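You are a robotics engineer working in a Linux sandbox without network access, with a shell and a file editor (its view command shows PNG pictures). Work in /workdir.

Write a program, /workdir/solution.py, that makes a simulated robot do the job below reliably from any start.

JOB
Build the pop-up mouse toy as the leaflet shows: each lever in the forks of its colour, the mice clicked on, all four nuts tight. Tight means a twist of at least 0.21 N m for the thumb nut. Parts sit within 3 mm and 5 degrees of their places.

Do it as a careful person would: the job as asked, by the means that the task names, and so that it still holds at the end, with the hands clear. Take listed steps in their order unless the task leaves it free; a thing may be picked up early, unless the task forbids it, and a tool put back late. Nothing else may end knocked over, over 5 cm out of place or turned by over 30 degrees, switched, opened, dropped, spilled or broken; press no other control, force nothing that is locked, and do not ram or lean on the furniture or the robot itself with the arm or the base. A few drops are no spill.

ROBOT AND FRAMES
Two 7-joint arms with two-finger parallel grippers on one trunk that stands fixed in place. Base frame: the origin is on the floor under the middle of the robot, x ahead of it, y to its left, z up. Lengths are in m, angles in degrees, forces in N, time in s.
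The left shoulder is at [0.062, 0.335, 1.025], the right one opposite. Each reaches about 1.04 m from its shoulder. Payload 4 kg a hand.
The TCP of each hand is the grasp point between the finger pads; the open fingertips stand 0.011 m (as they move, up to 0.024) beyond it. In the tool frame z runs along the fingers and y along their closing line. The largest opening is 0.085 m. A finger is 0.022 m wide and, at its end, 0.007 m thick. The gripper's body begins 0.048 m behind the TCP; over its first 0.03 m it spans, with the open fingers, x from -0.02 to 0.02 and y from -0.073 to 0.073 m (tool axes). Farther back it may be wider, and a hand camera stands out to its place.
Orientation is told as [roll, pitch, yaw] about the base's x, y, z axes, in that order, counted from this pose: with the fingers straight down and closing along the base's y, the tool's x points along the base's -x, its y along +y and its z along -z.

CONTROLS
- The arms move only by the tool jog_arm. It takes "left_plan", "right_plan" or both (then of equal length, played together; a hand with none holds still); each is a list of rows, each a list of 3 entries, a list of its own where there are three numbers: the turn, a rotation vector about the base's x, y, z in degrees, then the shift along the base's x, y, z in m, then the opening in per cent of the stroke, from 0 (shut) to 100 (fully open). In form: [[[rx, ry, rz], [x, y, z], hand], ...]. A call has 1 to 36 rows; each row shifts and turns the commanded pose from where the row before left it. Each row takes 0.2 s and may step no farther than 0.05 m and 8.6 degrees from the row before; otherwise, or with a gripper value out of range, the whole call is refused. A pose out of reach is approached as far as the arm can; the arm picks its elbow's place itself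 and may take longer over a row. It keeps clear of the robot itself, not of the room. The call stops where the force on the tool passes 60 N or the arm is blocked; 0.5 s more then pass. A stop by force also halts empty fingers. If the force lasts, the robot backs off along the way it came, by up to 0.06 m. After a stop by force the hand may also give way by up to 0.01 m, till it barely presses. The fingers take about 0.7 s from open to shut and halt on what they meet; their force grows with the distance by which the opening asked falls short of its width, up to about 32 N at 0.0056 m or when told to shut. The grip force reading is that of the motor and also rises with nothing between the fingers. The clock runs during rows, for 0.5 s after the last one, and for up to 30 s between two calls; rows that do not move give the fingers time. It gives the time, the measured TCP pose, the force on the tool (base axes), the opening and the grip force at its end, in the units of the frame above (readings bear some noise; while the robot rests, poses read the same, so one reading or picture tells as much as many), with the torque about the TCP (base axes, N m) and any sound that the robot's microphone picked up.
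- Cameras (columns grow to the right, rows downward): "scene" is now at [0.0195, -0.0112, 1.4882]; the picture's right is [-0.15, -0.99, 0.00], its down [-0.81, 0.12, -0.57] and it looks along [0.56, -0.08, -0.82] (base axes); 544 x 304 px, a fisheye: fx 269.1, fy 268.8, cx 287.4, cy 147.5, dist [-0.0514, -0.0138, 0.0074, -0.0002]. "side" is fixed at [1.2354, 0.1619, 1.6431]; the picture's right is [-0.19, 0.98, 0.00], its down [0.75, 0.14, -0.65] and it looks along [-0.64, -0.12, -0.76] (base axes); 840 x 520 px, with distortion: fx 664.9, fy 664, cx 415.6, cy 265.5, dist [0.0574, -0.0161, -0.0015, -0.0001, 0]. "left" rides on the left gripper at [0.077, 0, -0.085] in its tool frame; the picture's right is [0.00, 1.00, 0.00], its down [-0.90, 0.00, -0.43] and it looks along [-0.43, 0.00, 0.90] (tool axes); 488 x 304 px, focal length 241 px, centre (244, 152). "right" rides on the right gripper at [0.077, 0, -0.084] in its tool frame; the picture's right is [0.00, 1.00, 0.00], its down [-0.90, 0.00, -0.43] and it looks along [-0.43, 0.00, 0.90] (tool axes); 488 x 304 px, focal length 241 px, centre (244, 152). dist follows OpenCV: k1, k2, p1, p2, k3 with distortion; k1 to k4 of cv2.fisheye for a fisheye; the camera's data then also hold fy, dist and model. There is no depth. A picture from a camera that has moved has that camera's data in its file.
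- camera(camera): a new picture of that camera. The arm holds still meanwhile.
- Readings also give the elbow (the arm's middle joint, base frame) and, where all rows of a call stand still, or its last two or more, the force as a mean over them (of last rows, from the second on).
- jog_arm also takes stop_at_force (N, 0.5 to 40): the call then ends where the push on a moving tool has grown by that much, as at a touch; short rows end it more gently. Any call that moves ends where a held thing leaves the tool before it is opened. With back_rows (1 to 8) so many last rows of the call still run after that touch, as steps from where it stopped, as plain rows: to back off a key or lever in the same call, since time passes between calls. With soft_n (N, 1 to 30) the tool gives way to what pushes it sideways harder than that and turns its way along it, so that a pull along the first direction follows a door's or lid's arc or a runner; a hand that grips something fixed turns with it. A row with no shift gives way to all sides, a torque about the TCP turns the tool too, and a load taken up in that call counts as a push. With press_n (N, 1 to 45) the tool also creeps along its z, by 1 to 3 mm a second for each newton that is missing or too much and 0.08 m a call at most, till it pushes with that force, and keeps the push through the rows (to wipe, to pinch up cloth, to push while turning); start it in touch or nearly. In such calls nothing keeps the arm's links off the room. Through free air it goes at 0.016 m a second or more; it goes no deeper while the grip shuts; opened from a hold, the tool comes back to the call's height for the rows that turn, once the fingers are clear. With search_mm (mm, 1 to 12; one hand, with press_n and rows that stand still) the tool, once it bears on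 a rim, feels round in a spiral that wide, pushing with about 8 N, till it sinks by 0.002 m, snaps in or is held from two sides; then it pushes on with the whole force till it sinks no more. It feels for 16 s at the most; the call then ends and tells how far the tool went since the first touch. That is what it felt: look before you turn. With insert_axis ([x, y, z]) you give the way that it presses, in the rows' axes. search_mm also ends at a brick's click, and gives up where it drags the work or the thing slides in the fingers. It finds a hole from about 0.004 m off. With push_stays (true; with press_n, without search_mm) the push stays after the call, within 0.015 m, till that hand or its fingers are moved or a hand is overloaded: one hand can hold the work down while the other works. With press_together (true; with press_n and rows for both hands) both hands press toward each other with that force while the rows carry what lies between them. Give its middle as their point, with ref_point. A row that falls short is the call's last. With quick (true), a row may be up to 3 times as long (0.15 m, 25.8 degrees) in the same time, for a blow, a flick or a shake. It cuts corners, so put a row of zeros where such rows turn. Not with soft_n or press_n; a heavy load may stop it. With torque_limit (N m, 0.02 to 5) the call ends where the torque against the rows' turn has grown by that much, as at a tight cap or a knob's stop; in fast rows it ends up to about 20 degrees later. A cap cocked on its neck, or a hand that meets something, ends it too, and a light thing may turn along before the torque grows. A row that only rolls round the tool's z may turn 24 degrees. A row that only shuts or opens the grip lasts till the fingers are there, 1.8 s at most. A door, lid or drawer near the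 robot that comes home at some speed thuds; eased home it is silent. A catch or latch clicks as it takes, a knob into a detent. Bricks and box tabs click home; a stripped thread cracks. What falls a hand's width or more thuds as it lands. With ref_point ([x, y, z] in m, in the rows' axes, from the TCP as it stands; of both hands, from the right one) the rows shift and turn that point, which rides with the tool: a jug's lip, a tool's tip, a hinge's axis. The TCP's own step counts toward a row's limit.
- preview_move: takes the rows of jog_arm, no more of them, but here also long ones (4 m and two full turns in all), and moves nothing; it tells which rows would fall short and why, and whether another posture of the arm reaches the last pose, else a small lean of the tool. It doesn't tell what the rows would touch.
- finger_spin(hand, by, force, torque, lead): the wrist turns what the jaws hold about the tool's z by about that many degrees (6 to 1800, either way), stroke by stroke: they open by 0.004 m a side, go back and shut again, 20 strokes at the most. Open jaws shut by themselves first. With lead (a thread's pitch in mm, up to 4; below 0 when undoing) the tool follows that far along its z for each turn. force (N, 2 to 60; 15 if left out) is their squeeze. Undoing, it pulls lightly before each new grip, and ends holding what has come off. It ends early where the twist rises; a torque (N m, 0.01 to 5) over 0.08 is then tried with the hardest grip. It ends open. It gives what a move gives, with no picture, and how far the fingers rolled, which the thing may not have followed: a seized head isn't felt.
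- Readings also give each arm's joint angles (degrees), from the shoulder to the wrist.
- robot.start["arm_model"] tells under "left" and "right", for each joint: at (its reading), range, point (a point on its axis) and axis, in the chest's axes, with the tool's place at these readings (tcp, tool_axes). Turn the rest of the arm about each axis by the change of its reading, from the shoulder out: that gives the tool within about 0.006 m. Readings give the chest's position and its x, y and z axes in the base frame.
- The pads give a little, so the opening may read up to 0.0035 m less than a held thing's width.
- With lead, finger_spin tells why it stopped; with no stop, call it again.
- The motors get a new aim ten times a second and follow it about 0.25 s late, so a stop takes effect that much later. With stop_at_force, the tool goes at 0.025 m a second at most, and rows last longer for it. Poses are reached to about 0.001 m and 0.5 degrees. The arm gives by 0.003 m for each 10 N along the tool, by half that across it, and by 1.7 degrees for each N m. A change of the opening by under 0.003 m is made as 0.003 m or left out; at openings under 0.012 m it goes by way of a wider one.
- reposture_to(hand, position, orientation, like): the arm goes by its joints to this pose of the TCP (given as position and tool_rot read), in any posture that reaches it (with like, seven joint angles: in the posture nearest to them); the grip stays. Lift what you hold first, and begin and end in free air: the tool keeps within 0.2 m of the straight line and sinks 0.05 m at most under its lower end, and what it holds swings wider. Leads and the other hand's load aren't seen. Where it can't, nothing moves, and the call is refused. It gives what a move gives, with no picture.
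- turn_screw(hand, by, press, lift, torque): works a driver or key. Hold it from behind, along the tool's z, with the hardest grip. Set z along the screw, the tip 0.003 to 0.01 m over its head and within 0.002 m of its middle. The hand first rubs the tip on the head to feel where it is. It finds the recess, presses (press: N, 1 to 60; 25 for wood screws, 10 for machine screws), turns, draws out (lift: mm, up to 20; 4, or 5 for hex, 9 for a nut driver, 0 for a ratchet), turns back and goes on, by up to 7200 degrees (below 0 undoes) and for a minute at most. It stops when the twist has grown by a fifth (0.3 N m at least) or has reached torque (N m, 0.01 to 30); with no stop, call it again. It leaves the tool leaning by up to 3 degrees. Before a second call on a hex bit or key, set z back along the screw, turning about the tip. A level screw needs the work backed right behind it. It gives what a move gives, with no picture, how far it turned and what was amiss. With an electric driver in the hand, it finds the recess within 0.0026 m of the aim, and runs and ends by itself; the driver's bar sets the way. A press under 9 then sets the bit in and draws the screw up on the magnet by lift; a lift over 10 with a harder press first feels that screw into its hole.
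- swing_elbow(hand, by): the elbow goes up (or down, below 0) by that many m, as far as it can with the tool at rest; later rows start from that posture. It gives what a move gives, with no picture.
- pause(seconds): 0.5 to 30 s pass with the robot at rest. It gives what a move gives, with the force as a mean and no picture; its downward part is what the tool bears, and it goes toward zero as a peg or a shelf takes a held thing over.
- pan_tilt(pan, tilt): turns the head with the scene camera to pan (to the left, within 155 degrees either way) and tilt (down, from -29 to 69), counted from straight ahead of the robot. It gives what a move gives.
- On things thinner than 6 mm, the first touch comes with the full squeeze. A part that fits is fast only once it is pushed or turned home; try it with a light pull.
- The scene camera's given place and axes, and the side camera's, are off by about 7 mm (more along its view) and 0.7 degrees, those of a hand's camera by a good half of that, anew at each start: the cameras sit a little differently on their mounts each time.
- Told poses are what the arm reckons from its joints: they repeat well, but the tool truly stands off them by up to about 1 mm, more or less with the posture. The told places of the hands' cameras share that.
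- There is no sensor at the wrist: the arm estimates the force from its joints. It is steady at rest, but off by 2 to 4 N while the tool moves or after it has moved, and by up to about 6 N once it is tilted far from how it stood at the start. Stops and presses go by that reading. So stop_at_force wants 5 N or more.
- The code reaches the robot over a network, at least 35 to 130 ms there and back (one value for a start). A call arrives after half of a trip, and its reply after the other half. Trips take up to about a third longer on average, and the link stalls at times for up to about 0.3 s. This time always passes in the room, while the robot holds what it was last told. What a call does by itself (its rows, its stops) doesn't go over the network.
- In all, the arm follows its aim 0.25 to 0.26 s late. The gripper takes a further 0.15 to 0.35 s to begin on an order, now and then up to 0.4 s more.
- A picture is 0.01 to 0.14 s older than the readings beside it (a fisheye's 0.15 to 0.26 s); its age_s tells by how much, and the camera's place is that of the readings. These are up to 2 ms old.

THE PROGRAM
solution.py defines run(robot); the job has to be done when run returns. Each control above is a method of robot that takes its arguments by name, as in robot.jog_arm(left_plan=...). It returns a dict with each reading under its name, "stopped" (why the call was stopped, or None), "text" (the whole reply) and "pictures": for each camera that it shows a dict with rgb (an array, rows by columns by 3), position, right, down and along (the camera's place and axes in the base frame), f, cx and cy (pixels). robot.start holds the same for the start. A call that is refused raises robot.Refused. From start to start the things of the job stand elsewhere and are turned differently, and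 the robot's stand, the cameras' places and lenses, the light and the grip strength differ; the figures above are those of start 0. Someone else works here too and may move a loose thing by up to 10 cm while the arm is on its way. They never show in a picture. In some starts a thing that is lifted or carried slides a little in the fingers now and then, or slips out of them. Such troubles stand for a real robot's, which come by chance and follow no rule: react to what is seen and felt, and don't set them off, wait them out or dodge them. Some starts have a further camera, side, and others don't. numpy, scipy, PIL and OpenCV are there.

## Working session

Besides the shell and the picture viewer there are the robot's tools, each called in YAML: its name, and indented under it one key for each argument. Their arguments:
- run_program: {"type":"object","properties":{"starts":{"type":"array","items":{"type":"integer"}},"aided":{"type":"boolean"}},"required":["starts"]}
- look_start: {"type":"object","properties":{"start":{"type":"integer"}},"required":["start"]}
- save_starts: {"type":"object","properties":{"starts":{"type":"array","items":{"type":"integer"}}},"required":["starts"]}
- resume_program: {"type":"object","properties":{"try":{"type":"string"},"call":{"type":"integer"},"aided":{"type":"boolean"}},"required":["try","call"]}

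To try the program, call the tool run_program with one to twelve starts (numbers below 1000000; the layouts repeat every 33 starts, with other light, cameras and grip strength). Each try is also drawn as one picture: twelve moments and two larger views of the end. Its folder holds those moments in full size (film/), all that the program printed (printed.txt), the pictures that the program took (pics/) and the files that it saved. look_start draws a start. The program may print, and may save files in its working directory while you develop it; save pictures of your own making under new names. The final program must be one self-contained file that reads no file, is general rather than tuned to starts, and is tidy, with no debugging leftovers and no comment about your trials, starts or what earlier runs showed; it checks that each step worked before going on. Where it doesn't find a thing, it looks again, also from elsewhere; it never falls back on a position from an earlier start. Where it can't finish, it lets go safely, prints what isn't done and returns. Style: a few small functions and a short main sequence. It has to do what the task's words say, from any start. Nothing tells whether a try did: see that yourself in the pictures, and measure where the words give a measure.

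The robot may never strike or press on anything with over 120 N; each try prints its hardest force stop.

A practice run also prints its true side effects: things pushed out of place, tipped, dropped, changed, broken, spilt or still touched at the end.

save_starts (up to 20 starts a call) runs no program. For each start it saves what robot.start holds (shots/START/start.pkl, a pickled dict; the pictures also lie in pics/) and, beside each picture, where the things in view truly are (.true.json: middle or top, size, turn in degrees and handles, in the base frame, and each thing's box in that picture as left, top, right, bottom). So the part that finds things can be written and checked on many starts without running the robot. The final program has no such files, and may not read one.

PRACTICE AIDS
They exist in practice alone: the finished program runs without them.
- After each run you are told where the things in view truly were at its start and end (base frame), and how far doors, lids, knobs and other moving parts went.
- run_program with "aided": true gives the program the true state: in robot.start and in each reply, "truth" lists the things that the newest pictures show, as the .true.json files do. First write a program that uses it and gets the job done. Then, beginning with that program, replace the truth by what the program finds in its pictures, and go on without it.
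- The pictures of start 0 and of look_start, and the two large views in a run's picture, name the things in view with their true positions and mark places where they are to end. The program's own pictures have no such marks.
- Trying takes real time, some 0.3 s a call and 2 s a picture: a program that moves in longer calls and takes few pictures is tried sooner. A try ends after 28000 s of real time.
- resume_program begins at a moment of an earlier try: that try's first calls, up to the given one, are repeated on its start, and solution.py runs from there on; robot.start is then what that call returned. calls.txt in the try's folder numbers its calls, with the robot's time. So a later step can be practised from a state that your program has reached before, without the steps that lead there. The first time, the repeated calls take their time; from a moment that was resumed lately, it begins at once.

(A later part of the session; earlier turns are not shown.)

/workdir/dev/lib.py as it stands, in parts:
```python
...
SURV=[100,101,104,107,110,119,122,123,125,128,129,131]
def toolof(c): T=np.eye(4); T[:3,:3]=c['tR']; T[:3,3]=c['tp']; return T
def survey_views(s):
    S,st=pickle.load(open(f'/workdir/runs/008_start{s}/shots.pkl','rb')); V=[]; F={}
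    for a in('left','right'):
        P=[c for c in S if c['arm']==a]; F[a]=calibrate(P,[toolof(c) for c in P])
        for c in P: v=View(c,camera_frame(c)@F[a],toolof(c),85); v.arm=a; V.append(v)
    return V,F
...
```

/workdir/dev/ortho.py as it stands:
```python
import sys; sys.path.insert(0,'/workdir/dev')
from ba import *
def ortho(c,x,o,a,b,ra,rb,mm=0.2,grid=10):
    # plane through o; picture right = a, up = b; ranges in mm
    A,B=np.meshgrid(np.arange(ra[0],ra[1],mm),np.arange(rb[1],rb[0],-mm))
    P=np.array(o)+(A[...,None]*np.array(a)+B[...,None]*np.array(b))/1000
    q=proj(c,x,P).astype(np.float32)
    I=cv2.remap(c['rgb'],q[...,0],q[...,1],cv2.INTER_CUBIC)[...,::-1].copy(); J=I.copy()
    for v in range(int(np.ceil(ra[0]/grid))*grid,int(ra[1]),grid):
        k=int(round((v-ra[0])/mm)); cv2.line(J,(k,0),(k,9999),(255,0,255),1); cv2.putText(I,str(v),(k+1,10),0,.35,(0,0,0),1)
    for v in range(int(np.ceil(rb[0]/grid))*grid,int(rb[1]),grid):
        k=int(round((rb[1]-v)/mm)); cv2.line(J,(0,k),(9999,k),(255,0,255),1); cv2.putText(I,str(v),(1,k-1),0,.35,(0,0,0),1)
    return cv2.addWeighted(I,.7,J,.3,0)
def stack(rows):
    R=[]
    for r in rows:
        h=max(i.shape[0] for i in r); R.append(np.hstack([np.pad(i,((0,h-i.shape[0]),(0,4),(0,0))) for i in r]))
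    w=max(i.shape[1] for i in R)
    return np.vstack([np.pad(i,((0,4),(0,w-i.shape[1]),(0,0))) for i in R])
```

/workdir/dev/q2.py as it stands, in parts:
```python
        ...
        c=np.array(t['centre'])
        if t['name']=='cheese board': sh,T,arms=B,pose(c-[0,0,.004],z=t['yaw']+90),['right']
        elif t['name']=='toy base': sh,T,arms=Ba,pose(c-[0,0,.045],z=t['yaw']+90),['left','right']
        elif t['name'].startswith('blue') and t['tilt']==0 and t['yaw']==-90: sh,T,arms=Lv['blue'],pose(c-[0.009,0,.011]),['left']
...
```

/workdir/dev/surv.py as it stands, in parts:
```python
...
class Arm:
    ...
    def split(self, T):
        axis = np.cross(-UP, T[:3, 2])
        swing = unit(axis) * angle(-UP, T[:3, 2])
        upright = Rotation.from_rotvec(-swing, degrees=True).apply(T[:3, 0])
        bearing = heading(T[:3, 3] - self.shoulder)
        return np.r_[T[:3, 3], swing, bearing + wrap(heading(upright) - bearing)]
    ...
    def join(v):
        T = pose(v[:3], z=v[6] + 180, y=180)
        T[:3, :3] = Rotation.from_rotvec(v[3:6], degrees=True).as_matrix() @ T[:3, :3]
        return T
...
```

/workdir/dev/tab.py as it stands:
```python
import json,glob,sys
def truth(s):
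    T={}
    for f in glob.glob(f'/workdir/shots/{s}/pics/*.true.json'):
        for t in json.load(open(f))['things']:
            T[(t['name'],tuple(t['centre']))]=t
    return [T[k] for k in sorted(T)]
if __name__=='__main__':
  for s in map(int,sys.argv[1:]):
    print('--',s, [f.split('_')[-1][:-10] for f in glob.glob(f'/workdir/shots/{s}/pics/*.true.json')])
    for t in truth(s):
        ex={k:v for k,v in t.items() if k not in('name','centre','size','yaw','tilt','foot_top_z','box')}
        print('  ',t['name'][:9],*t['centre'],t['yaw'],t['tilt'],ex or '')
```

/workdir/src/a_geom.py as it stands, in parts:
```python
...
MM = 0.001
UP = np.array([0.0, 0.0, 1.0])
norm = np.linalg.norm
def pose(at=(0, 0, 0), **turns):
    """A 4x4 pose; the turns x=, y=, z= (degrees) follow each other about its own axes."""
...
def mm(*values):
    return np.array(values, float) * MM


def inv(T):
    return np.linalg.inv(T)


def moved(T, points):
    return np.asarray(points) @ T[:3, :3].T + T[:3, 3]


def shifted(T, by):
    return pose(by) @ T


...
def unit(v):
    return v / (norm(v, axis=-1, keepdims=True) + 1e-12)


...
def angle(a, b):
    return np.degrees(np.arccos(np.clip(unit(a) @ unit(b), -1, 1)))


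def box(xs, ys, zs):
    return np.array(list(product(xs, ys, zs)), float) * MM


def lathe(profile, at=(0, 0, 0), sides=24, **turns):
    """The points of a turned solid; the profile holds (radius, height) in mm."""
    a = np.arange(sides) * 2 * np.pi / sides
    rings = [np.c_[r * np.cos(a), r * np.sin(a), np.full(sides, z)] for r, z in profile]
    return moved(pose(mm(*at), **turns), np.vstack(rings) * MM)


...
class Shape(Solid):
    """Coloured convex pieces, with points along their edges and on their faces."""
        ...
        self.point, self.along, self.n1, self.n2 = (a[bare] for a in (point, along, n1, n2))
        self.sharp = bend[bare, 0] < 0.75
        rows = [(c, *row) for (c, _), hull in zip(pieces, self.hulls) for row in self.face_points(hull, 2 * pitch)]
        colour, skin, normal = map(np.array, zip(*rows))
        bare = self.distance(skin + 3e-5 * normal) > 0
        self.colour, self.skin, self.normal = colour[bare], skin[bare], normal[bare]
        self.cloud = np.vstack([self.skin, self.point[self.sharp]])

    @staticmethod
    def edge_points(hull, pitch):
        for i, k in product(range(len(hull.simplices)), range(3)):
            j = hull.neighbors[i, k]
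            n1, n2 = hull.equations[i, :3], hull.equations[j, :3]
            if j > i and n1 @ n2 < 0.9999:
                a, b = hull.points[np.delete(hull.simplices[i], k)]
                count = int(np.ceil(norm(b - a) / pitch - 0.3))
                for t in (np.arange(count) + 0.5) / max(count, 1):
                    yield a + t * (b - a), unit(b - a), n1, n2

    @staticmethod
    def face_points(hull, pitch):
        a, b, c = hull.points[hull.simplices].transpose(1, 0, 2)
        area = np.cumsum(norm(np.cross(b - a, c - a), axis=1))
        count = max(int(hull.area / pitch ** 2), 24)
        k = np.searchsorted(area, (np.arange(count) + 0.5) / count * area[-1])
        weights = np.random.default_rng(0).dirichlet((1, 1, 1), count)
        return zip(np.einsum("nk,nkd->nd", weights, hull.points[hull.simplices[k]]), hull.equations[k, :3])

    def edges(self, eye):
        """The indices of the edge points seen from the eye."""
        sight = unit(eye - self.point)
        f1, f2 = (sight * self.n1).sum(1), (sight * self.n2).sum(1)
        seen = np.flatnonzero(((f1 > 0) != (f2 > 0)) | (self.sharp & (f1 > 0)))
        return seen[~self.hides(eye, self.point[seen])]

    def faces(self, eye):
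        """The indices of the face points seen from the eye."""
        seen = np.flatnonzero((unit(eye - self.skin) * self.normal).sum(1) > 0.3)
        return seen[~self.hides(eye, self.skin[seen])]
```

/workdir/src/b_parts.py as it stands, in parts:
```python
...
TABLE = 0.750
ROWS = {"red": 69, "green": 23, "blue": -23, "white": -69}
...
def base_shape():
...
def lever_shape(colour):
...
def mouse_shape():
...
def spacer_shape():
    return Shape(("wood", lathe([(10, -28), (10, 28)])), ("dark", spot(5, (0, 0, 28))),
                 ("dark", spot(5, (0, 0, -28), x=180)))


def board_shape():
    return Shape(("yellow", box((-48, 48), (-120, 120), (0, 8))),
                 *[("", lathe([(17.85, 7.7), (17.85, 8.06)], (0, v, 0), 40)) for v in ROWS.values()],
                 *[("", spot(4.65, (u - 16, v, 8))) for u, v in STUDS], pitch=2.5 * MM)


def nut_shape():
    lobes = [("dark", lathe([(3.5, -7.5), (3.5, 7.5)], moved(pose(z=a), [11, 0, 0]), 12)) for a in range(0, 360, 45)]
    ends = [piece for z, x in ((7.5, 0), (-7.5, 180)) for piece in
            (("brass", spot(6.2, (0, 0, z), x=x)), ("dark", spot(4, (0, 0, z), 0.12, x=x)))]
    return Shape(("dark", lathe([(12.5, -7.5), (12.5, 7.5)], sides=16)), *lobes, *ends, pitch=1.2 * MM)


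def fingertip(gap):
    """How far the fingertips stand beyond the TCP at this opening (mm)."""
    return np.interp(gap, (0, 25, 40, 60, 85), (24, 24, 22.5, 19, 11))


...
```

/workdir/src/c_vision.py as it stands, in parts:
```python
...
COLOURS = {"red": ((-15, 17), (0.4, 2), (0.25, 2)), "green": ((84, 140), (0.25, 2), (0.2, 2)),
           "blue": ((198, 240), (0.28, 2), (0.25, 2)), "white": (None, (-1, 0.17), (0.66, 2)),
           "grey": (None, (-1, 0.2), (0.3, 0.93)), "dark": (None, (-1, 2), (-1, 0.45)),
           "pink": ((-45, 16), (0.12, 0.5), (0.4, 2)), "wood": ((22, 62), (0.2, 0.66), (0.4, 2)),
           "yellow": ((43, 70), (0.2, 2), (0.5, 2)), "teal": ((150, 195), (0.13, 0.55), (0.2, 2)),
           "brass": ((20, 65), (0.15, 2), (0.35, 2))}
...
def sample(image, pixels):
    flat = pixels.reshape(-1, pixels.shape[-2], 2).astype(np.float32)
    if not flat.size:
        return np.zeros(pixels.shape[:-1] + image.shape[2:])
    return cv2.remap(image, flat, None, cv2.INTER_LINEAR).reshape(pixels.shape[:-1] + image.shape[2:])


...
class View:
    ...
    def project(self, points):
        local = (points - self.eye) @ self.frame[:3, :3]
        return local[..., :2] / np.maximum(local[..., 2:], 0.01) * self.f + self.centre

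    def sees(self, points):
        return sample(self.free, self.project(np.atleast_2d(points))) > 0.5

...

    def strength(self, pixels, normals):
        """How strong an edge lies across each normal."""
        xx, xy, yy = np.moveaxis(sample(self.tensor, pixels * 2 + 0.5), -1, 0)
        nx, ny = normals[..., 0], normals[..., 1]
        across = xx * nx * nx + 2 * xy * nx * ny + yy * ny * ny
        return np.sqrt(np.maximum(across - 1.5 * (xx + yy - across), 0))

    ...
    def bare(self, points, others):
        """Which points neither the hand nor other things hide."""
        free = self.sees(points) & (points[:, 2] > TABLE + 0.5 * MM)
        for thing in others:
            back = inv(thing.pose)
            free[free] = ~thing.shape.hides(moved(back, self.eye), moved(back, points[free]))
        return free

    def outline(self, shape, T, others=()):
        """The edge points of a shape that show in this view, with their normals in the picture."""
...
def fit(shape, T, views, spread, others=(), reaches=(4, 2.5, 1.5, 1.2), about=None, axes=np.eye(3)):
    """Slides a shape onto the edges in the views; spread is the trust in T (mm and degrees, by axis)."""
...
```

View /tmp/a.png

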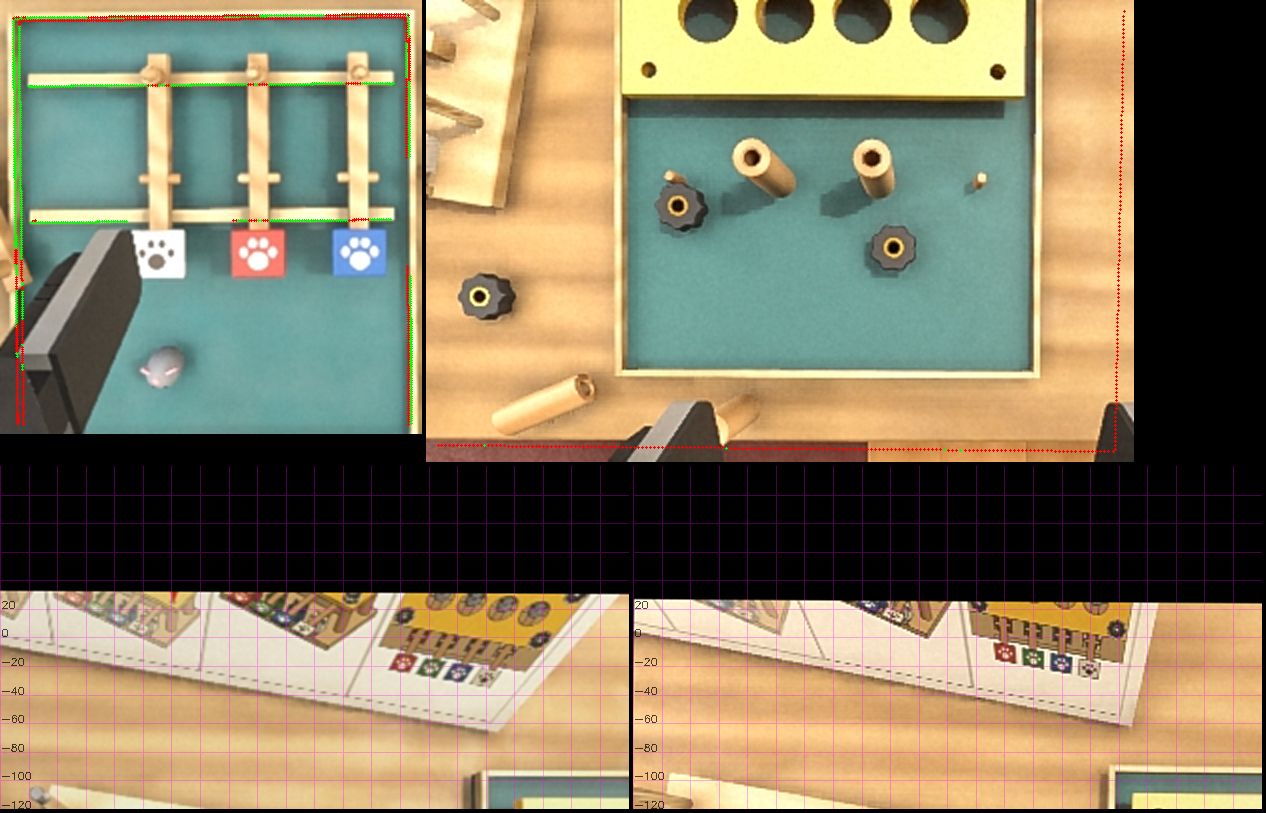

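View /tmp/b.png

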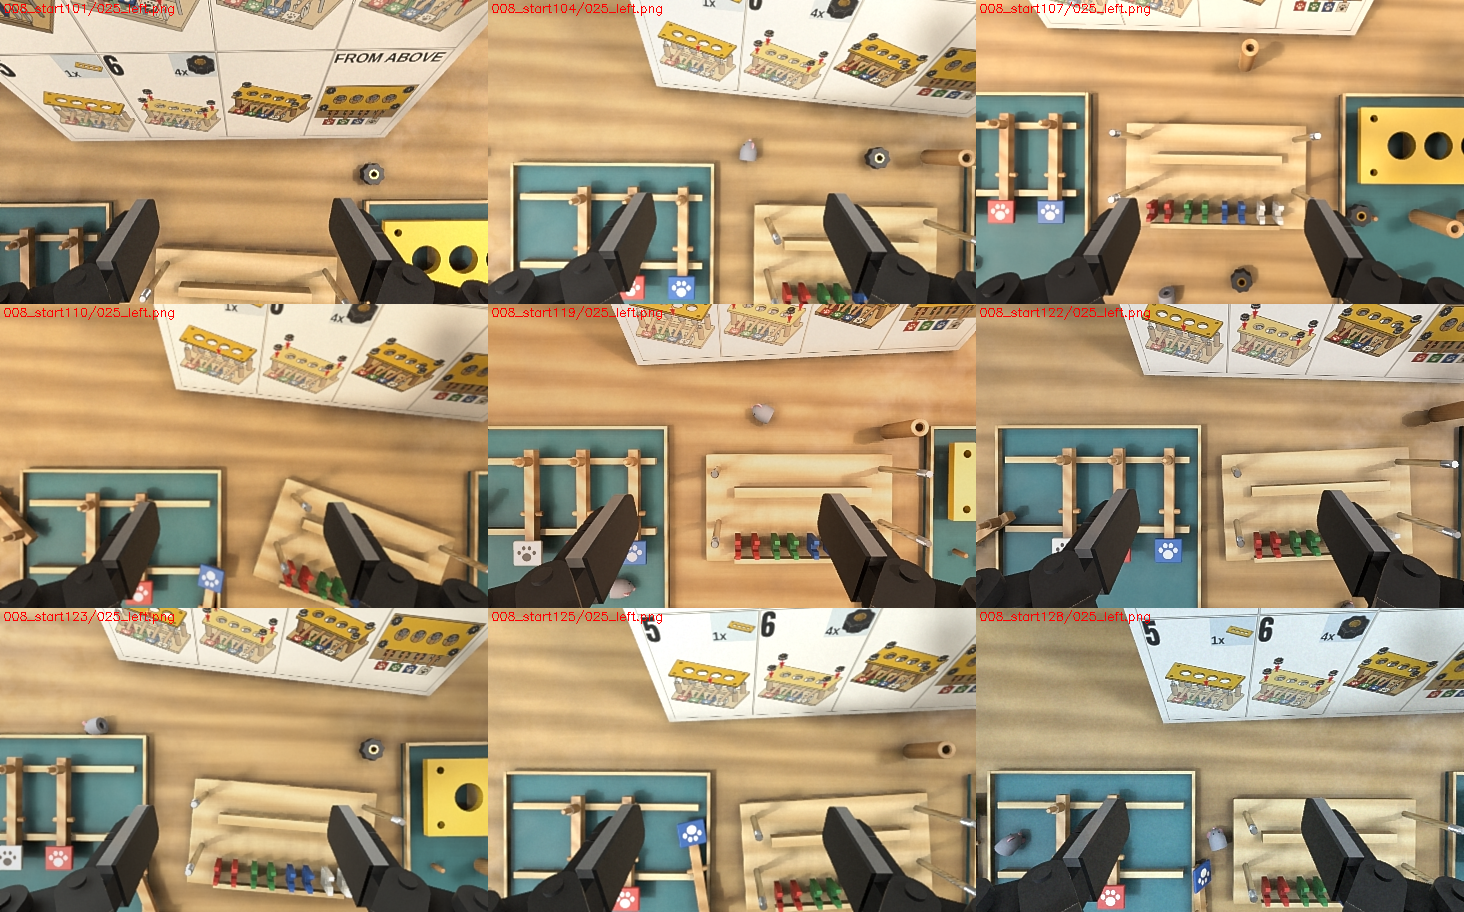

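```bash
cd /workdir/dev && cat > q3.py <<'EOF'
from lib import *
from scipy.ndimage import maximum_filter
def section(V,axis,ts,a0,a1,z0=.748,z1=.785):
    A,Z=np.meshgrid(np.arange(a0,a1,.00025),np.arange(z0,z1,.00025)); acc=0;n=1e-6
    for v in V:
        for t in ts:
            P=np.dstack([np.full_like(A,t),A,Z] if axis==0 else [A,np.full_like(A,t),Z]); q=v.project(P)
            d=np.eye(3)[axis]; tt=unit(v.project(P+d*1e-4)-q); g=v.strength(q,tt[...,::-1]*[1,-1]); f=sample(v.free,q)
            acc=acc+f*g/(g+15); n=n+f
    M=acc/n; pk=np.argwhere((M==maximum_filter(M,13))&(M>.42))
    print([(round(A[i,j]*1000,1),round(Z[i,j]*1000-750,1),round(float(M[i,j]),2)) for i,j in pk].__repr__().replace('np.float64',''))
    return cv2.resize((np.clip(M*1.5,0,1)*255).astype(np.uint8)[::-1],None,fx=1,fy=1)[...,None].repeat(3,2)
V,F=survey_views(100); L,R=V[:9],V[9:]
ims=[[section(L,0,np.arange(.57,.68,.01),.21,.52)],[section(L,1,np.arange(.43,.48,.005),.53,.87)],[section(R,0,np.arange(.56,.62,.01),-.4,-.09)],[section(R,1,np.arange(-.33,-.15,.01),.53,.87)]]
cv2.imwrite('/tmp/a.png',stack(ims))
def tri(obs):
    A=0;b=0
    for v,q in obs:
        d=unit(v.frame[:3,:3]@np.r_[(np.array(q)-v.centre)/v.f,1]); M=np.eye(3)-np.outer(d,d); A=A+M;b=b+M@v.eye
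    return np.linalg.solve(A,b)
def onz(v,q,z):
    d=v.frame[:3,:3]@np.r_[(np.array(q)-v.centre)/v.f,1]; return v.eye+d*(z-v.eye[2])/d[2]
print('peg',tri([(R[4],(765-488,393-304)),(R[3],(440,393-304)),(R[5],(1093-976,393-304)),(R[7],(764-488,216))])*1000)
print('peg',tri([(R[3],(283,393-304)),(R[8],(282,216)),(R[4],(609-488,393-304))])*1000)
V,F=survey_views(101); v=V[8]
a,b=onz(v,(72,140),.751),onz(v,(388,137),.751); print('leaflet foot',a,b,norm(a-b))
for q,c in(((0,78),a),((488,30),b)):
    d=v.frame[:3,:3]@np.r_[(np.array(q)-v.centre)/v.f,1]; e=unit(a-b); p=v.eye+d*((c-v.eye)@e)/(d@e); print(p-c, np.degrees(np.arctan2((p-c)[2],norm((p-c)[:2]))))
print([t['centre'] for t in truth(2) if t['name'] in('toy base','cheese board')])
EOF
python q3.py
```

```text
[((499.5), (-2.0), 0.6), ((508.5), (-2.0), 0.43), ((224.2), (-0.5), 0.43), ((238.3), (3.0), 0.46), ((233.2), (4.0), 0.64), ((495.5), (4.7), 0.58), ((499.5), (5.5), 0.72), ((230.0), (7.0), 0.69), ((499.8), (11.0), 0.68), ((230.2), (11.5), 0.71), ((495.5), (11.7), 0.76), ((234.5), (12.0), 0.78), ((495.8), (17.5), 0.69), ((242.3), (21.2), 0.42), ((488.8), (22.7), 0.44), ((499.5), (23.7), 0.45), ((499.5), (27.2), 0.44), ((496.0), (35.0), 0.43), ((499.8), (35.0), 0.43)]
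[((720.2), (-2.0), 0.76), ((728.2), (-2.0), 0.49), ((814.5), (-2.0), 0.73), ((857.2), (-2.0), 0.65), ((712.5), (-1.8), 0.46), ((572.7), (-1.3), 0.44), ((853.0), (-1.3), 0.79), ((856.5), (1.5), 0.65), ((567.0), (2.0), 0.81), ((806.0), (2.0), 0.62), ((852.2), (2.2), 0.79), ((563.0), (3.2), 0.71), ((564.0), (11.0), 0.77), ((813.5), (11.0), 0.77), ((568.2), (11.5), 0.78), ((715.2), (11.7), 0.8), ((723.5), (12.0), 0.79), ((805.0), (12.5), 0.81), ((849.5), (14.2), 0.79), ((813.0), (15.5), 0.76), ((558.5), (17.2), 0.46), ((565.5), (19.5), 0.74), ((812.5), (20.0), 0.76), ((812.2), (22.2), 0.76), ((570.0), (22.7), 0.46), ((559.7), (23.5), 0.52), ((718.2), (27.2), 0.77), ((803.7), (27.5), 0.8), ((795.5), (28.2), 0.52), ((571.0), (28.5), 0.43), ((561.5), (30.7), 0.49), ((803.2), (33.7), 0.76), ((553.0), (34.0), 0.42), ((811.0), (34.0), 0.72), ((845.0), (34.0), 0.79), ((556.0), (34.5), 0.46), ((708.0), (35.0), 0.42)]
[((-104.5), (-2.0), 0.44), ((-380.5), (0.5), 0.47), ((-111.8), (2.5), 0.5), ((-103.8), (2.7), 0.44), ((-380.3), (3.5), 0.47), ((-113.8), (6.0), 0.51), ((-378.3), (6.5), 0.49), ((-111.5), (9.0), 0.57), ((-113.3), (11.7), 0.58), ((-381.3), (13.0), 0.57), ((-377.3), (15.0), 0.57), ((-113.0), (17.2), 0.54), ((-115.0), (20.7), 0.51)]
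[((859.2), (-1.8), 0.69), ((841.7), (-0.3), 0.51), ((858.7), (-0.0), 0.69), ((570.5), (1.7), 0.63), ((858.0), (3.0), 0.69), ((840.5), (5.5), 0.5), ((735.0), (6.7), 0.53), ((568.0), (7.7), 0.66), ((571.5), (8.7), 0.64), ((839.7), (9.7), 0.5), ((856.2), (9.7), 0.69), ((855.7), (11.7), 0.69), ((838.7), (14.2), 0.49), ((569.0), (14.5), 0.67), ((855.0), (14.5), 0.69), ((838.2), (16.7), 0.49), ((837.5), (20.0), 0.5), ((853.5), (20.0), 0.68), ((852.5), (24.2), 0.68), ((852.0), (26.2), 0.68), ((836.2), (26.7), 0.48), ((851.0), (29.7), 0.68), ((835.5), (30.0), 0.49), ((738.0), (31.2), 0.62), ((834.7), (33.5), 0.48)]
peg [ 691.22 -342.79  770.58]
peg [ 692.43 -148.94  769.56]
leaflet foot [0.79 0.33 0.75] [ 0.79 -0.1   0.75] 0.4284214465902566
[0.06 0.   0.1 ] 59.467096876260186
[0.08 0.   0.13] 59.368249507582995
[[0.635, -0.195, 0.775], [0.57, 0.102, 0.795]]
```

View /tmp/a.png

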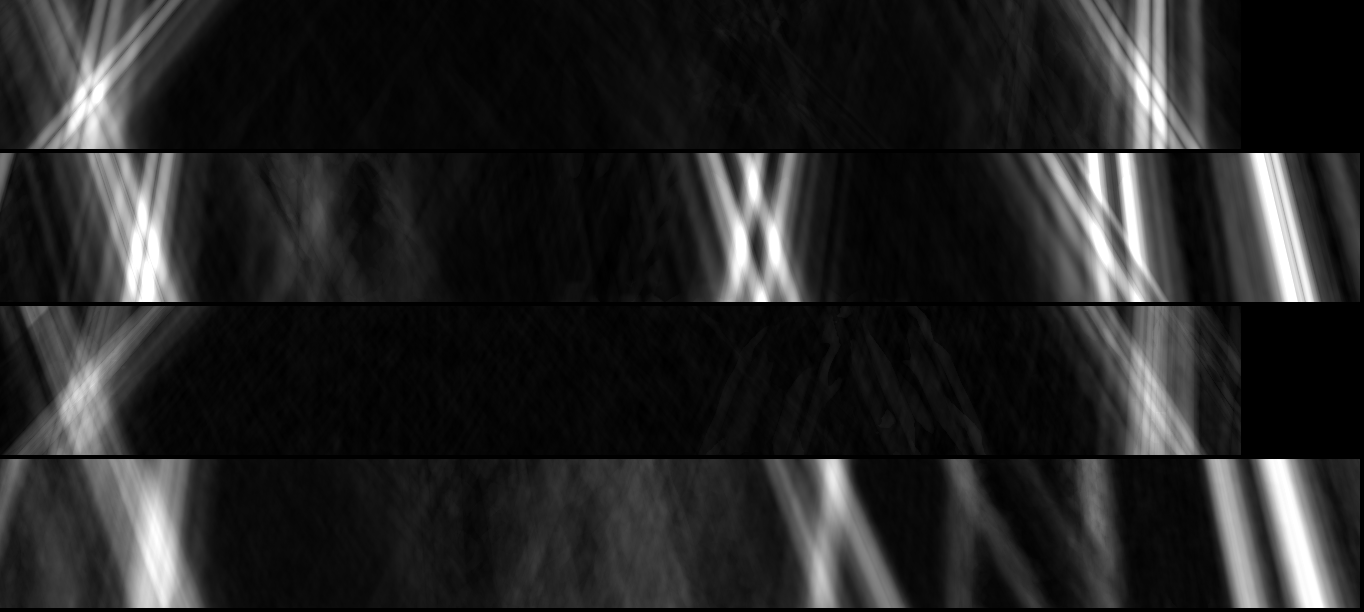

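```bash
cd /workdir
python - <<'EOF'
import re
p='/workdir/src/b_parts.py'; s=open(p).read()
s=s.replace('''def fingertip(gap):''','''def tray_shape(*fittings):
    rims = [box((s * 141, s * 145), (-135, 135), (0, 13)) for s in (-1, 1)]
    rims += [box((-145, 145), (s * 131, s * 135), (0, 13)) for s in (-1, 1)]
    return Shape(("teal", box((-142, 142), (-132, 132), (0, 5))), *[("wood", p) for p in (*rims, *fittings)], pitch=4 * MM)


def leaflet_shape(height):
    return Shape(("white", moved(pose(y=30), box((0, 2), (-214, 214), (1, height)))), pitch=6 * MM)


class Kind:
    """A sort of thing: its shape, the ways it may rest, and poses of it that are easily mistaken for each other."""

    def __init__(self, name, shape, rests, twins=(), lift=2.5, tilt=1.0):
        self.name, self.shape, self.tilt = name, shape, tilt
        self.twins = [pose(shape.middle) @ T @ pose(-shape.middle) for T in twins]
        self.rests = []
        for T in rests:
            x, y, _ = moved(T, shape.middle)
            self.rests.append(shifted(T, (-x, -y, TABLE + lift * MM - moved(T, shape.corners)[:, 2].min())))


def circle(step, end=360, start=0, **turns):
    return [pose(z=a, **turns) for a in np.arange(start, end, step)]


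BASE = Kind("base", base_shape(), circle(4), lift=0, tilt=0.05)
LEVERS = [Kind(f"{colour} lever", lever_shape(colour), circle(6), [pose(x=a) for a in range(-60, 61, 20)], 10, 6)
          for colour in ROWS]
MOUSE = Kind("mouse", mouse_shape(), [pose()] + circle(20, y=97), circle(24), tilt=5)
SPACER = Kind("spacer", spacer_shape(), [pose()] + circle(10, 180, y=90))
BOARD = Kind("board", board_shape(), circle(4, 180), lift=21)
NUT = Kind("nut", nut_shape(), [pose()], circle(11.25, 45), tilt=6)
RACK = Kind("lever tray", tray_shape(*[box((u - 4, u + 4), (-120, 120), (5, 14)) for u in (10, 100)]),
            circle(3, 31, -30), lift=0, tilt=0.05)
TRAY = Kind("spacer tray", tray_shape(*[lathe([(3, 5), (3, 21)], (-20, v, 0), 8) for v in (-96, -32, 32, 96)]),
            circle(3, 31, -30), lift=0, tilt=0.05)
LEAFLET = Kind("leaflet", leaflet_shape(40), circle(2, 31, -30), lift=0, tilt=0.05)


class Thing:
    def __init__(self, kind, T, score=0.0):
        self.kind, self.shape, self.pose, self.score = kind, kind.shape, T, score

    @property
    def middle(self):
        return moved(self.pose, self.shape.middle)


def fingertip(gap):''')
open(p,'w').write(s)
EOF
cat > src/d_find.py <<'EOF'


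# ---------------------------------------------------------------- finding
def facing(views, point, count=4):
    """The nearest views that show a point."""
    return sorted((v for v in views if v.sees(point)[0]), key=lambda v: norm(v.eye - point))[:count]


def likeness(shape, T, views, others=(), nudges=np.eye(4)[None]):
    """How well edges and colours bear out a shape at T, for each small nudge of it (0 to 1)."""
    def pixels(points):
        return view.project(np.einsum("nij,pj->npi", nudges[:, :3, :3], points, optimize=True) + nudges[:, None, :3, 3])

    edges, colours = [], {}
    for view in views:
        points, normals = view.outline(shape, T, others)
        every = len(points) // 400 + 1
        g = view.strength(pixels(points[::every]), normals[::every])
        edges.append(g / (g + 7))
        k = shape.faces(moved(inv(T), view.eye))
        k = k[view.bare(moved(T, shape.skin[k]), others)]
        for name in set(shape.colour[k]) - {""}:
            points = moved(T, shape.skin[k][shape.colour[k] == name])
            colours.setdefault(name, []).append(sample(view.colour(name), pixels(points[::len(points) // 100 + 1])))
    if not colours:
        return np.zeros(len(nudges))
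    colours = [np.hstack(c) for c in colours.values()]
    weights = [c.shape[1] ** 0.5 for c in colours]
    edges = np.hstack(edges)
    return 0.6 * edges.sum(1) / (edges.shape[1] + 5) + 0.4 * np.average([c.mean(1) for c in colours], 0, weights)


def shake(shape, T, views, spread, others=(), scales=(1, 0.6, 0.3), count=150):
    """The best of many poses around T, and its likeness."""
    dice = np.random.default_rng(0)
    for scale in scales:
        x = dice.normal(size=(count, 6)) * spread * scale
        x[0] = 0
        about = moved(T, shape.middle)
        nudges = np.tile(np.eye(4), (count, 1, 1))
        nudges[:, :3, :3] = Rotation.from_rotvec(x[:, 3:], degrees=True).as_matrix()
        nudges[:, :3, 3] = about + x[:, :3] * MM - nudges[:, :3, :3] @ about
        scores = likeness(shape, T, views, others, nudges)
        T = nudges[scores.argmax()] @ T
    return scores.max(), T


def best(scored, count):
    return [T for _, T in sorted(scored, key=lambda pair: -pair[0])[:count]]


def settle(kind, guesses, views, others=(), play=3.0, lift=None):
    """The thing that the views show near one of the guessed poses; play and lift say how far off it may be (mm)."""
    shape = kind.shape
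    lift = min(kind.tilt + 0.5, 3) if lift is None else lift
    spread = np.array([play, play, lift, kind.tilt, kind.tilt, min(np.degrees(play * MM / shape.radius), 8)])
    guesses = best([shake(shape, T, views, spread, others) for T in guesses], 3)
    if kind.twins:
        guesses = best([shake(shape, T @ twin, views, spread, others, (0.3,), 40) for T in guesses for twin in kind.twins], 4)
        guesses = [shake(shape, T, views, spread, others, (0.6, 0.3))[1] for T in guesses]
    fits = [fit(shape, T, views, 2 * spread, others, (2.5, 1.5, 1.5, 1.2)) for T in guesses]
    return max((Thing(kind, T, likeness(shape, T, views, others)[0]) for T in fits), key=lambda thing: thing.score)


class Map:
    """The views laid over each other on level planes above the table."""
    LEVEL = 6 * MM

    def __init__(self, views, low, high):
        self.views, self.low, self.high, self.layers = views, np.array(low), np.array(high), {}

    def layer(self, name, level, cell):
        """A colour's share in each cell, or with name 0 to 2 a part of the tensor of the edges."""
        if (name, level, cell) not in self.layers:
            if cell > 2:
                fine = self.layer(name, level, 2)
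                layer = cv2.resize(fine, None, fx=2 / cell, fy=2 / cell, interpolation=cv2.INTER_AREA)
            else:
                total, count = np.zeros((2, *((self.high - self.low) / (2 * MM)).astype(int)), np.float32)
                for view in self.views:
                    to_table = np.array([[0, 2 * MM, self.low[0] + MM], [2 * MM, 0, self.low[1] + MM], [0, 0, TABLE + level * self.LEVEL]])
                    lens = np.array([[view.f, 0, view.centre[0]], [0, view.f, view.centre[1]], [0, 0, 1]])
                    H = lens @ view.frame[:3, :3].T @ (to_table - np.outer(view.eye, [0, 0, 1]))
                    free, image = (cv2.warpPerspective(a, H, total.shape[::-1], flags=cv2.INTER_LINEAR | cv2.WARP_INVERSE_MAP)
                                   for a in (view.free, view.colour(name) if name in COLOURS else view.lines()[name]))
                    total += free * image
                    count += free
                layer = total / (count + 0.3)
            self.layers[name, level, cell] = layer
        return self.layers[name, level, cell]

    def marks(self, shape, T):
        """Layers, places and weights by which a resting shape shows from above."""
        eye = moved(inv(T), UP * 99)
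        k = shape.faces(eye)
        skin, names = moved(T, shape.skin[k]), shape.colour[k]
        sizes = {name: (names == name).sum() ** 0.5 for name in set(names) - {""}}
        for name, size in sizes.items():
            points = skin[names == name][::int(size ** 2) // 25 + 1]
            yield from ((name, p, size / sum(sizes.values()) / len(points)) for p in points)
        k = shape.edges(eye)
        k = k[::len(k) // 40 + 1]
        near = cKDTree(skin[:, :2])
        for p, (x, y, _) in zip(moved(T, shape.point[k]), unit(shape.along[k] @ T[:3, :3].T)):
            yield from ((i, p, w / len(k)) for i, w in enumerate((y * y - 0.4, -2 * x * y, x * x - 0.4)))
            for out in p + np.outer((-1, 1), mm(7 * y, -7 * x, 0)):
                gap, i = near.query(out[:2])
                if gap > 5 * MM and names[i] not in ("wood", ""):
                    yield names[i], out, -0.6 / len(k)

    def hints(self, kind, count):
        """Sets of poses at which a thing of this kind may be, the likeliest first."""
        cell = 2 if kind.shape.radius < 0.05 else 4
        scores = []
        for T in kind.rests:
            score = np.zeros_like(self.layer(0, 1, cell))
            for name, p, weight in self.marks(kind.shape, T):
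                layer = self.layer(name, round((p[2] - TABLE) / self.LEVEL), cell)
                i, j = np.round(p[:2] / (cell * MM)).astype(int)
                rows, columns = (slice(max(-d, 0), max(n - max(d, 0), 0)) for d, n in zip((i, j), score.shape))
                score[rows, columns] += np.float32(weight) * layer[rows.start + i:rows.stop + i, columns.start + j:columns.stop + j]
            scores.append(score)
        scores = np.array(scores)
        top = scores.max(0)
        for _ in range(count):
            i, j = np.unravel_index(top.argmax(), top.shape)
            at = np.r_[self.low + (np.array([i, j]) + 0.5) * cell * MM, 0]
            yield top[i, j], [shifted(kind.rests[k], at) for k in np.argsort(-scores[:, i, j])[:3]]
            cv2.circle(top, (int(j), int(i)), int(18 / cell), -9, -1)
EOF
python - <<'EOF'
p='/workdir/src/c_vision.py'; s=open(p).read()
s=s.replace('''    def strength(self, pixels, normals):''','''    def lines(self):
        """The directions of the edges, in the table's axes, as three pictures."""
        if "lines" not in self.maps:
            xx, xy, yy = cv2.split(cv2.resize(self.tensor, None, fx=0.5, fy=0.5, interpolation=cv2.INTER_AREA))
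            (a, b), (c, d) = unit(self.frame[:2, :2]).tolist()
            parts = (a * a * xx + 2 * a * b * xy + b * b * yy, a * c * xx + (a * d + b * c) * xy + b * d * yy,
                     c * c * xx + 2 * c * d * xy + d * d * yy)
            self.maps["lines"] = [cv2.GaussianBlur(part / (xx + yy + 40), (0, 0), 0.6) for part in parts]
        return self.maps["lines"]

    def strength(self, pixels, normals):''')
open(p,'w').write(s)
EOF
cat >> dev/lib.py <<'EOF'
def tname(kind): return {'base':'toy base','mouse':'mouse head','spacer':'wooden spacer','board':'cheese board','nut':'thumb nut'}.get(kind.name,kind.name.replace('lever','paddle lever') if kind in LEVERS else None)
def tmatch(kind,p,tr):
    c=[t for t in tr if t['name']==tname(kind)]
    if not c: return None,9
    t=min(c,key=lambda t:norm(np.array(t['centre'])[:2]-p[:2])); return t,norm(np.array(t['centre'])[:2]-p[:2])
def tilt(T): return angle(T[:3,2],UP)
EOF
cat > dev/q4.py <<'EOF'
from lib import *
for s in map(int,sys.argv[1:]):
    V,F=survey_views(s); tr=truth(s%33); M=Map(V,(.34,-.7),(1.02,.7)); print('==',s)
    for kind in [RACK,TRAY,LEAFLET,BASE,BOARD,*LEVERS,NUT,MOUSE,SPACER]:
        t0=time.time(); n={NUT:7,MOUSE:7,SPACER:8}.get(kind,2); o=[]
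        for sc,Ts in M.hints(kind,n):
            p=moved(Ts[0],kind.shape.middle); t,d=tmatch(kind,p,tr); o.append(f"{sc:.2f}"+(f"*{d*1000:.0f}" if d<.025 else f"@{p[0]:.2f},{p[1]:.2f}"))
        print(kind.name,' '.join(o),f'{time.time()-t0:.1f}s')
EOF
cd dev; time python q4.py 100 128
```

```text
== 100
lever tray 0.99@0.71,0.37 0.87@0.71,0.40 1.2s
spacer tray 0.98@0.71,0.37 0.75@0.68,0.37 0.9s
leaflet 0.50@0.95,0.15 0.49@0.94,0.13 1.4s
base 0.67*1 0.63@0.60,0.01 6.4s
board 1.21*1 0.83@0.79,-0.29 1.2s
red lever 0.80*1 0.76@0.75,0.40 1.6s
green lever 0.76@0.75,0.40 0.69*4 1.4s
blue lever 0.83*1 0.76@0.75,0.40 0.7s
white lever 0.73*1 0.63@0.75,-0.36 0.7s
nut 0.74@0.65,-0.28 0.71*4 0.67@0.79,-0.18 0.67@0.67,-0.15 0.63*0 0.63@0.90,-0.61 0.61@0.79,-0.22 0.2s
mouse 0.82*1 0.69*1 0.59*2 0.55*3 0.49@0.79,-0.26 0.48@0.67,-0.15 0.46@0.79,-0.22 1.6s
spacer 1.06*1 1.06*3 1.02@0.59,0.51 1.02@0.61,0.51 1.02@0.64,0.51 1.02@0.59,-0.39 1.02@0.71,-0.39 1.02@0.76,0.03 0.7s
== 128
lever tray 0.87@0.61,0.26 0.76@0.56,-0.35 0.7s
spacer tray 0.93@0.61,0.26 0.77@0.61,-0.35 0.5s
leaflet 0.67@0.84,-0.06 0.66@0.84,-0.04 0.8s
base 0.62@0.83,-0.31 0.62@0.51,-0.01 3.0s
board 1.19*3 0.81@0.68,-0.39 0.6s
red lever 0.73*1 0.70@0.79,0.11 0.8s
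green lever 0.70@0.79,0.11 0.69@0.80,0.00 0.7s
blue lever 0.70@0.79,0.11 0.69@0.80,0.00 0.7s
white lever 0.67@0.73,-0.33 0.66@0.54,-0.55 1.4s
nut 0.74@0.69,-0.27 0.73@0.56,-0.43 0.71@0.68,-0.32 0.68@0.68,-0.37 0.67@0.69,-0.41 0.66@0.47,-0.09 0.60*4 0.2s
mouse 0.61@0.56,-0.43 0.60@0.47,-0.18 0.58@0.53,-0.06 0.57@0.47,-0.09 0.55*0 0.55@0.84,-0.17 0.52*1 2.1s
spacer 1.09*3 1.04*2 1.03@0.45,-0.30 1.02@0.45,-0.28 1.02@0.77,0.37 1.02@0.60,-0.17 1.02@0.45,-0.32 1.02@0.56,-0.05 1.2s
real	0m36.711s
user	0m49.372s
sys	0m2.644s
```

```bash
cd /workdir && python - <<'EOF'
p='/workdir/src/d_find.py'; s=open(p).read()
a=s.index('    def marks(self, shape, T):'); 
s=s[:a]+'''    @staticmethod
    def marks(shape, T):
        """The traits by which a resting shape shows from above, each a list of (layer, place, weight)."""
        eye = moved(inv(T), UP * 99)
        k = shape.faces(eye)
        skin, names = moved(T, shape.skin[k]), shape.colour[k]
        traits = {}
        for name in set(names) - {""}:
            points = skin[names == name][::(names == name).sum() // 25 + 1]
            traits[name] = [(name, p, 1 / len(points)) for p in points]
        k = shape.edges(eye)
        points, along = moved(T, shape.point[k]), unit(shape.along[k] @ T[:3, :3].T)
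        lengthwise = np.abs(along @ T[:3, 1]) < 0.7
        for way in (True, False):
            chosen = np.flatnonzero(lengthwise == way)[::(lengthwise == way).sum() // 24 + 1]
            traits[way] = [(i, p, w / len(chosen)) for p, (x, y, _) in zip(points[chosen], along[chosen])
                           for i, w in enumerate((y * y - 0.3, -2 * x * y, x * x - 0.3))]
        halo = (points + np.multiply.outer((-7 * MM, 7 * MM), np.cross(along, UP))).reshape(-1, 3)
        gap, nearest = cKDTree(skin[:, :2]).query(halo[:, :2])
        for name in set(names) & {"dark", "grey", "yellow", *ROWS}:
            out = halo[(gap > 5 * MM) & (names[nearest] == name)]
            out = out[::len(out) // 16 + 1]
            traits[name] += [(name, p, -0.8 / len(out)) for p in out]
        return list(traits.values())

    def response(self, trait, cell):
        total = np.zeros_like(self.layer(0, 1, cell))
        for name, p, weight in trait:
            layer = self.layer(name, round((p[2] - TABLE) / self.LEVEL), cell)
            i, j = np.round(p[:2] / (cell * MM)).astype(int)
            rows, columns = (slice(max(-d, 0), max(n - max(d, 0), 0)) for d, n in zip((i, j), total.shape))
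            total[rows, columns] += np.float32(weight) * layer[rows.start + i:rows.stop + i, columns.start + j:columns.stop + j]
        return np.log(np.maximum(total, 0) + 0.04)

    def hints(self, kind, count):
        """Sets of poses at which a thing of this kind may be, the likeliest first."""
        cell = 2 if kind.shape.radius < 0.05 else 4
        scores = np.exp([np.mean([self.response(t, cell) for t in self.marks(kind.shape, T)], 0) for T in kind.rests])
        top = scores.max(0)
        for _ in range(count):
            i, j = np.unravel_index(top.argmax(), top.shape)
            at = np.r_[self.low + (np.array([i, j]) + 0.5) * cell * MM, 0]
            yield top[i, j], [shifted(kind.rests[k], at) for k in np.argsort(-scores[:, i, j])[:3]]
            cv2.circle(top, (int(j), int(i)), int(18 / cell), 0, -1)
'''
open(p,'w').write(s)
EOF
cd dev; export OMP_NUM_THREADS=1 OPENBLAS_NUM_THREADS=1; (python q4.py 100 104 > /tmp/o1 &  python q4.py 128 125 > /tmp/o2; wait); cat /tmp/o1 /tmp/o2
```

```text
== 100
lever tray 0.62@0.71,0.37 0.47@0.71,-0.25 1.3s
spacer tray 0.58@0.71,0.37 0.51@0.71,-0.25 0.9s
leaflet 0.16@0.94,0.13 0.16@0.95,0.15 2.0s
base 0.37*4 0.27*17 6.2s
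board 0.53*1 0.33@0.79,-0.29 1.1s
red lever 0.46*1 0.30@0.75,0.40 1.8s
green lever 0.37*6 0.34@0.80,0.49 1.6s
blue lever 0.49*1 0.39@0.70,0.21 1.4s
white lever 0.32*7 0.29@0.69,0.06 1.1s
nut 0.45*4 0.41@0.65,-0.29 0.40*0 0.35@0.67,-0.15 0.31@0.81,0.25 0.31@0.68,0.49 0.28@0.90,-0.61 0.3s
mouse 0.39*1 0.29*5 0.24@0.69,0.33 0.23@0.35,0.41 0.22@0.36,-0.25 0.22@0.62,-0.03 0.21@0.37,-0.04 2.3s
spacer 0.56*1 0.52*3 0.47*1 0.37@0.92,-0.11 0.35@0.93,-0.03 0.35*3 0.34@0.80,0.37 0.34@0.80,0.28 1.8s
== 104
lever tray 0.64@0.61,0.26 0.53@0.61,-0.35 1.5s
spacer tray 0.60@0.61,0.26 0.54@0.61,-0.35 1.2s
leaflet 0.19@0.85,0.01 0.18@0.85,0.05 2.5s
base 0.46*2 0.33*22 7.2s
board 0.59*1 0.35@0.69,-0.39 1.5s
red lever 0.45*3 0.30@0.65,0.29 2.1s
green lever 0.40*2 0.32*18 1.4s
blue lever 0.48*1 0.37@0.60,0.11 1.3s
white lever 0.36*3 0.28@0.57,-0.07 1.4s
nut 0.55@0.47,-0.14 0.49*3 0.48@0.52,-0.17 0.43*2 0.35@0.71,0.15 0.29@0.62,0.15 0.29@0.52,-0.19 0.4s
mouse 0.40*2 0.24*7 0.23@0.35,-0.02 0.23@0.47,-0.14 0.23@0.37,-0.04 0.22@0.35,-0.11 0.22@0.59,0.24 2.6s
spacer 0.63*1 0.60*1 0.56*1 0.48*1 0.38@0.85,-0.19 0.38@0.86,-0.12 0.37@0.86,-0.04 0.35@0.47,-0.16 1.7s
== 128
lever tray 0.53@0.61,0.26 0.49@0.61,-0.35 1.2s
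spacer tray 0.51@0.61,0.26 0.50@0.61,-0.35 0.9s
leaflet 0.20@0.84,-0.01 0.19@0.84,0.01 2.2s
base 0.36*4 0.26*22 6.0s
board 0.58*3 0.34@0.68,-0.39 1.1s
red lever 0.44*1 0.28@0.65,0.30 1.6s
green lever 0.31*8 0.30*12 1.4s
blue lever 0.30*6 0.29@0.59,0.07 1.4s
white lever 0.31*1 0.28@0.67,0.04 1.3s
nut 0.43@0.56,-0.43 0.40@0.47,-0.09 0.38*4 0.35*3 0.30*21 0.30@0.88,-0.13 0.29@0.59,-0.37 0.4s
mouse 0.25@0.35,-0.25 0.24@0.35,0.12 0.24@0.35,-0.11 0.24@0.53,-0.06 0.23@0.56,-0.43 0.23@0.47,-0.10 0.23@0.47,-0.17 2.5s
spacer 0.61*3 0.58*2 0.55*2 0.44*4 0.39@0.86,-0.15 0.39@0.86,-0.23 0.37@0.85,-0.09 0.35@0.87,-0.12 2.3s
== 125
lever tray 0.64@0.61,0.27 0.53@0.61,-0.34 1.7s
spacer tray 0.57@0.61,0.27 0.53@0.61,-0.34 1.5s
leaflet 0.20@0.85,0.00 0.19@0.84,0.03 2.7s
base 0.46*1 0.33*23 7.6s
board 0.58*1 0.36@0.69,-0.39 1.3s
red lever 0.45*1 0.32@0.62,0.18 1.8s
green lever 0.33*5 0.31*12 1.6s
blue lever 0.45*1 0.39*16 1.6s
white lever 0.33*1 0.28@0.59,-0.06 1.5s
nut 0.47*1 0.47@0.45,-0.32 0.41@0.54,-0.11 0.38*0 0.31@0.65,0.15 0.30@0.88,-0.18 0.30@0.46,-0.34 0.4s
mouse 0.31*1 0.24*2 0.24@0.37,-0.04 0.24@0.36,-0.02 0.24@0.37,-0.22 0.23@0.47,-0.11 0.23@0.35,0.12 2.7s
spacer 0.62*1 0.62*1 0.61*1 0.47*1 0.40@0.87,-0.21 0.40@0.87,-0.13 0.37@0.86,-0.07 0.35@0.86,-0.00 1.6s
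```

```bash
cd /workdir/dev && cat > q5.py <<'EOF'
from lib import *
ims=[]
for s in SURV:
    V,F=survey_views(s); tr=truth(s%33); row=[]
    S,_=pickle.load(open(f'/workdir/runs/008_start{s}/shots.pkl','rb'))
    ch=lambda c:np.round(c/c.mean(),2)
    m=[];te=[];fi=[];fd=[]
    for t in tr:
        if t['name']=='mouse head':
            p=np.array(t['centre']); vs=facing(V[:9],p,3)
            for v in vs: m.append(np.median(sample(v.rgb,v.project(p+box((-3,0,3),(-3,0,3),[0]))),0))
            v=vs[0]; q=v.project(p).astype(int); I=np.pad(v.rgb,((20,20),(20,20),(0,0)))[q[1]+4:q[1]+36,q[0]+4:q[0]+36,::-1]
            row.append(cv2.resize(I,None,fx=3.5,fy=3.5,interpolation=cv2.INTER_CUBIC).clip(0,255).astype(np.uint8))
    for v,c in zip(V[:9],S):
        te.append(v.rgb[v.colour('teal')>.8]); fi.append(sample(v.rgb,v.project(moved(toolof(c),box([11],(-45.5,45.5),(-20,-12,-4))))))
        fd.append(sample(v.rgb,v.project(moved(toolof(c),box((-5,0,5),(-42.6,42.6),(-20,-12,-4))))))
    f=np.median(np.vstack(fi),0)
    print(s,'mouse',ch(np.median(m,0)),np.median(m).round(),'finger',ch(f),f.mean().round(),'pad',ch(np.vstack(fd).mean(0)),'teal',ch(np.median(np.vstack(te),0)),np.median(np.vstack(te)))
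    ims.append(row)
cv2.imwrite('/tmp/a.png',stack([sum(ims[i:i+3],[]) for i in range(0,12,3)]))
EOF
python q5.py
```

```text
100 mouse [1.02 1.   0.98] 188.0 finger [1.05 1.01 0.94] 163.0 pad [1.12 1.   0.88] teal [0.78 1.12 1.1 ] 131.0
101 mouse [1.03 0.99 0.98] 207.0 finger [1.08 1.   0.93] 146.0 pad [1.17 1.   0.84] teal [0.8  1.11 1.09] 132.0
104 mouse [1.03 0.99 0.98] 183.0 finger [1.05 1.   0.95] 131.0 pad [1.15 1.   0.84] teal [0.77 1.12 1.11] 117.0
107 mouse [1.07 0.98 0.95] 183.0 finger [1.08 0.99 0.93] 122.0 pad [1.2  0.98 0.82] teal [0.79 1.12 1.09] 125.0
110 mouse [1.1  0.97 0.93] 155.0 finger [1.1  1.01 0.9 ] 113.0 pad [1.24 1.   0.77] teal [0.81 1.14 1.05] 115.0
119 mouse [1.11 0.97 0.92] 178.0 finger [1.15 0.99 0.85] 131.0 pad [1.28 0.98 0.75] teal [0.84 1.12 1.05] 126.0
122 mouse [0.99 0.98 1.03] 164.0 finger [1.05 0.99 0.96] 117.0 pad [1.14 0.99 0.87] teal [0.73 1.11 1.16] 114.0
123 mouse [1.02 0.99 0.99] 179.0 finger [1.02 1.01 0.97] 143.0 pad [1.12 1.01 0.88] teal [0.75 1.13 1.12] 117.0
125 mouse [1.   0.98 1.02] 196.0 finger [1.03 1.01 0.96] 117.0 pad [1.12 1.01 0.86] teal [0.74 1.12 1.14] 131.0
128 mouse [0.91 0.99 1.1 ] 207.0 finger [0.97 1.   1.02] 152.0 pad [1.02 1.01 0.97] teal [0.67 1.11 1.21] 149.0
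129 mouse [1.03 1.01 0.96] 184.0 finger [1.04 1.01 0.95] 131.0 pad [1.14 1.   0.86] teal [0.77 1.15 1.08] 108.0
131 mouse [1.01 1.01 0.98] 172.0 finger [1.05 1.03 0.93] 125.0 pad [1.15 1.02 0.83] teal [0.76 1.14 1.11] 119.0
```

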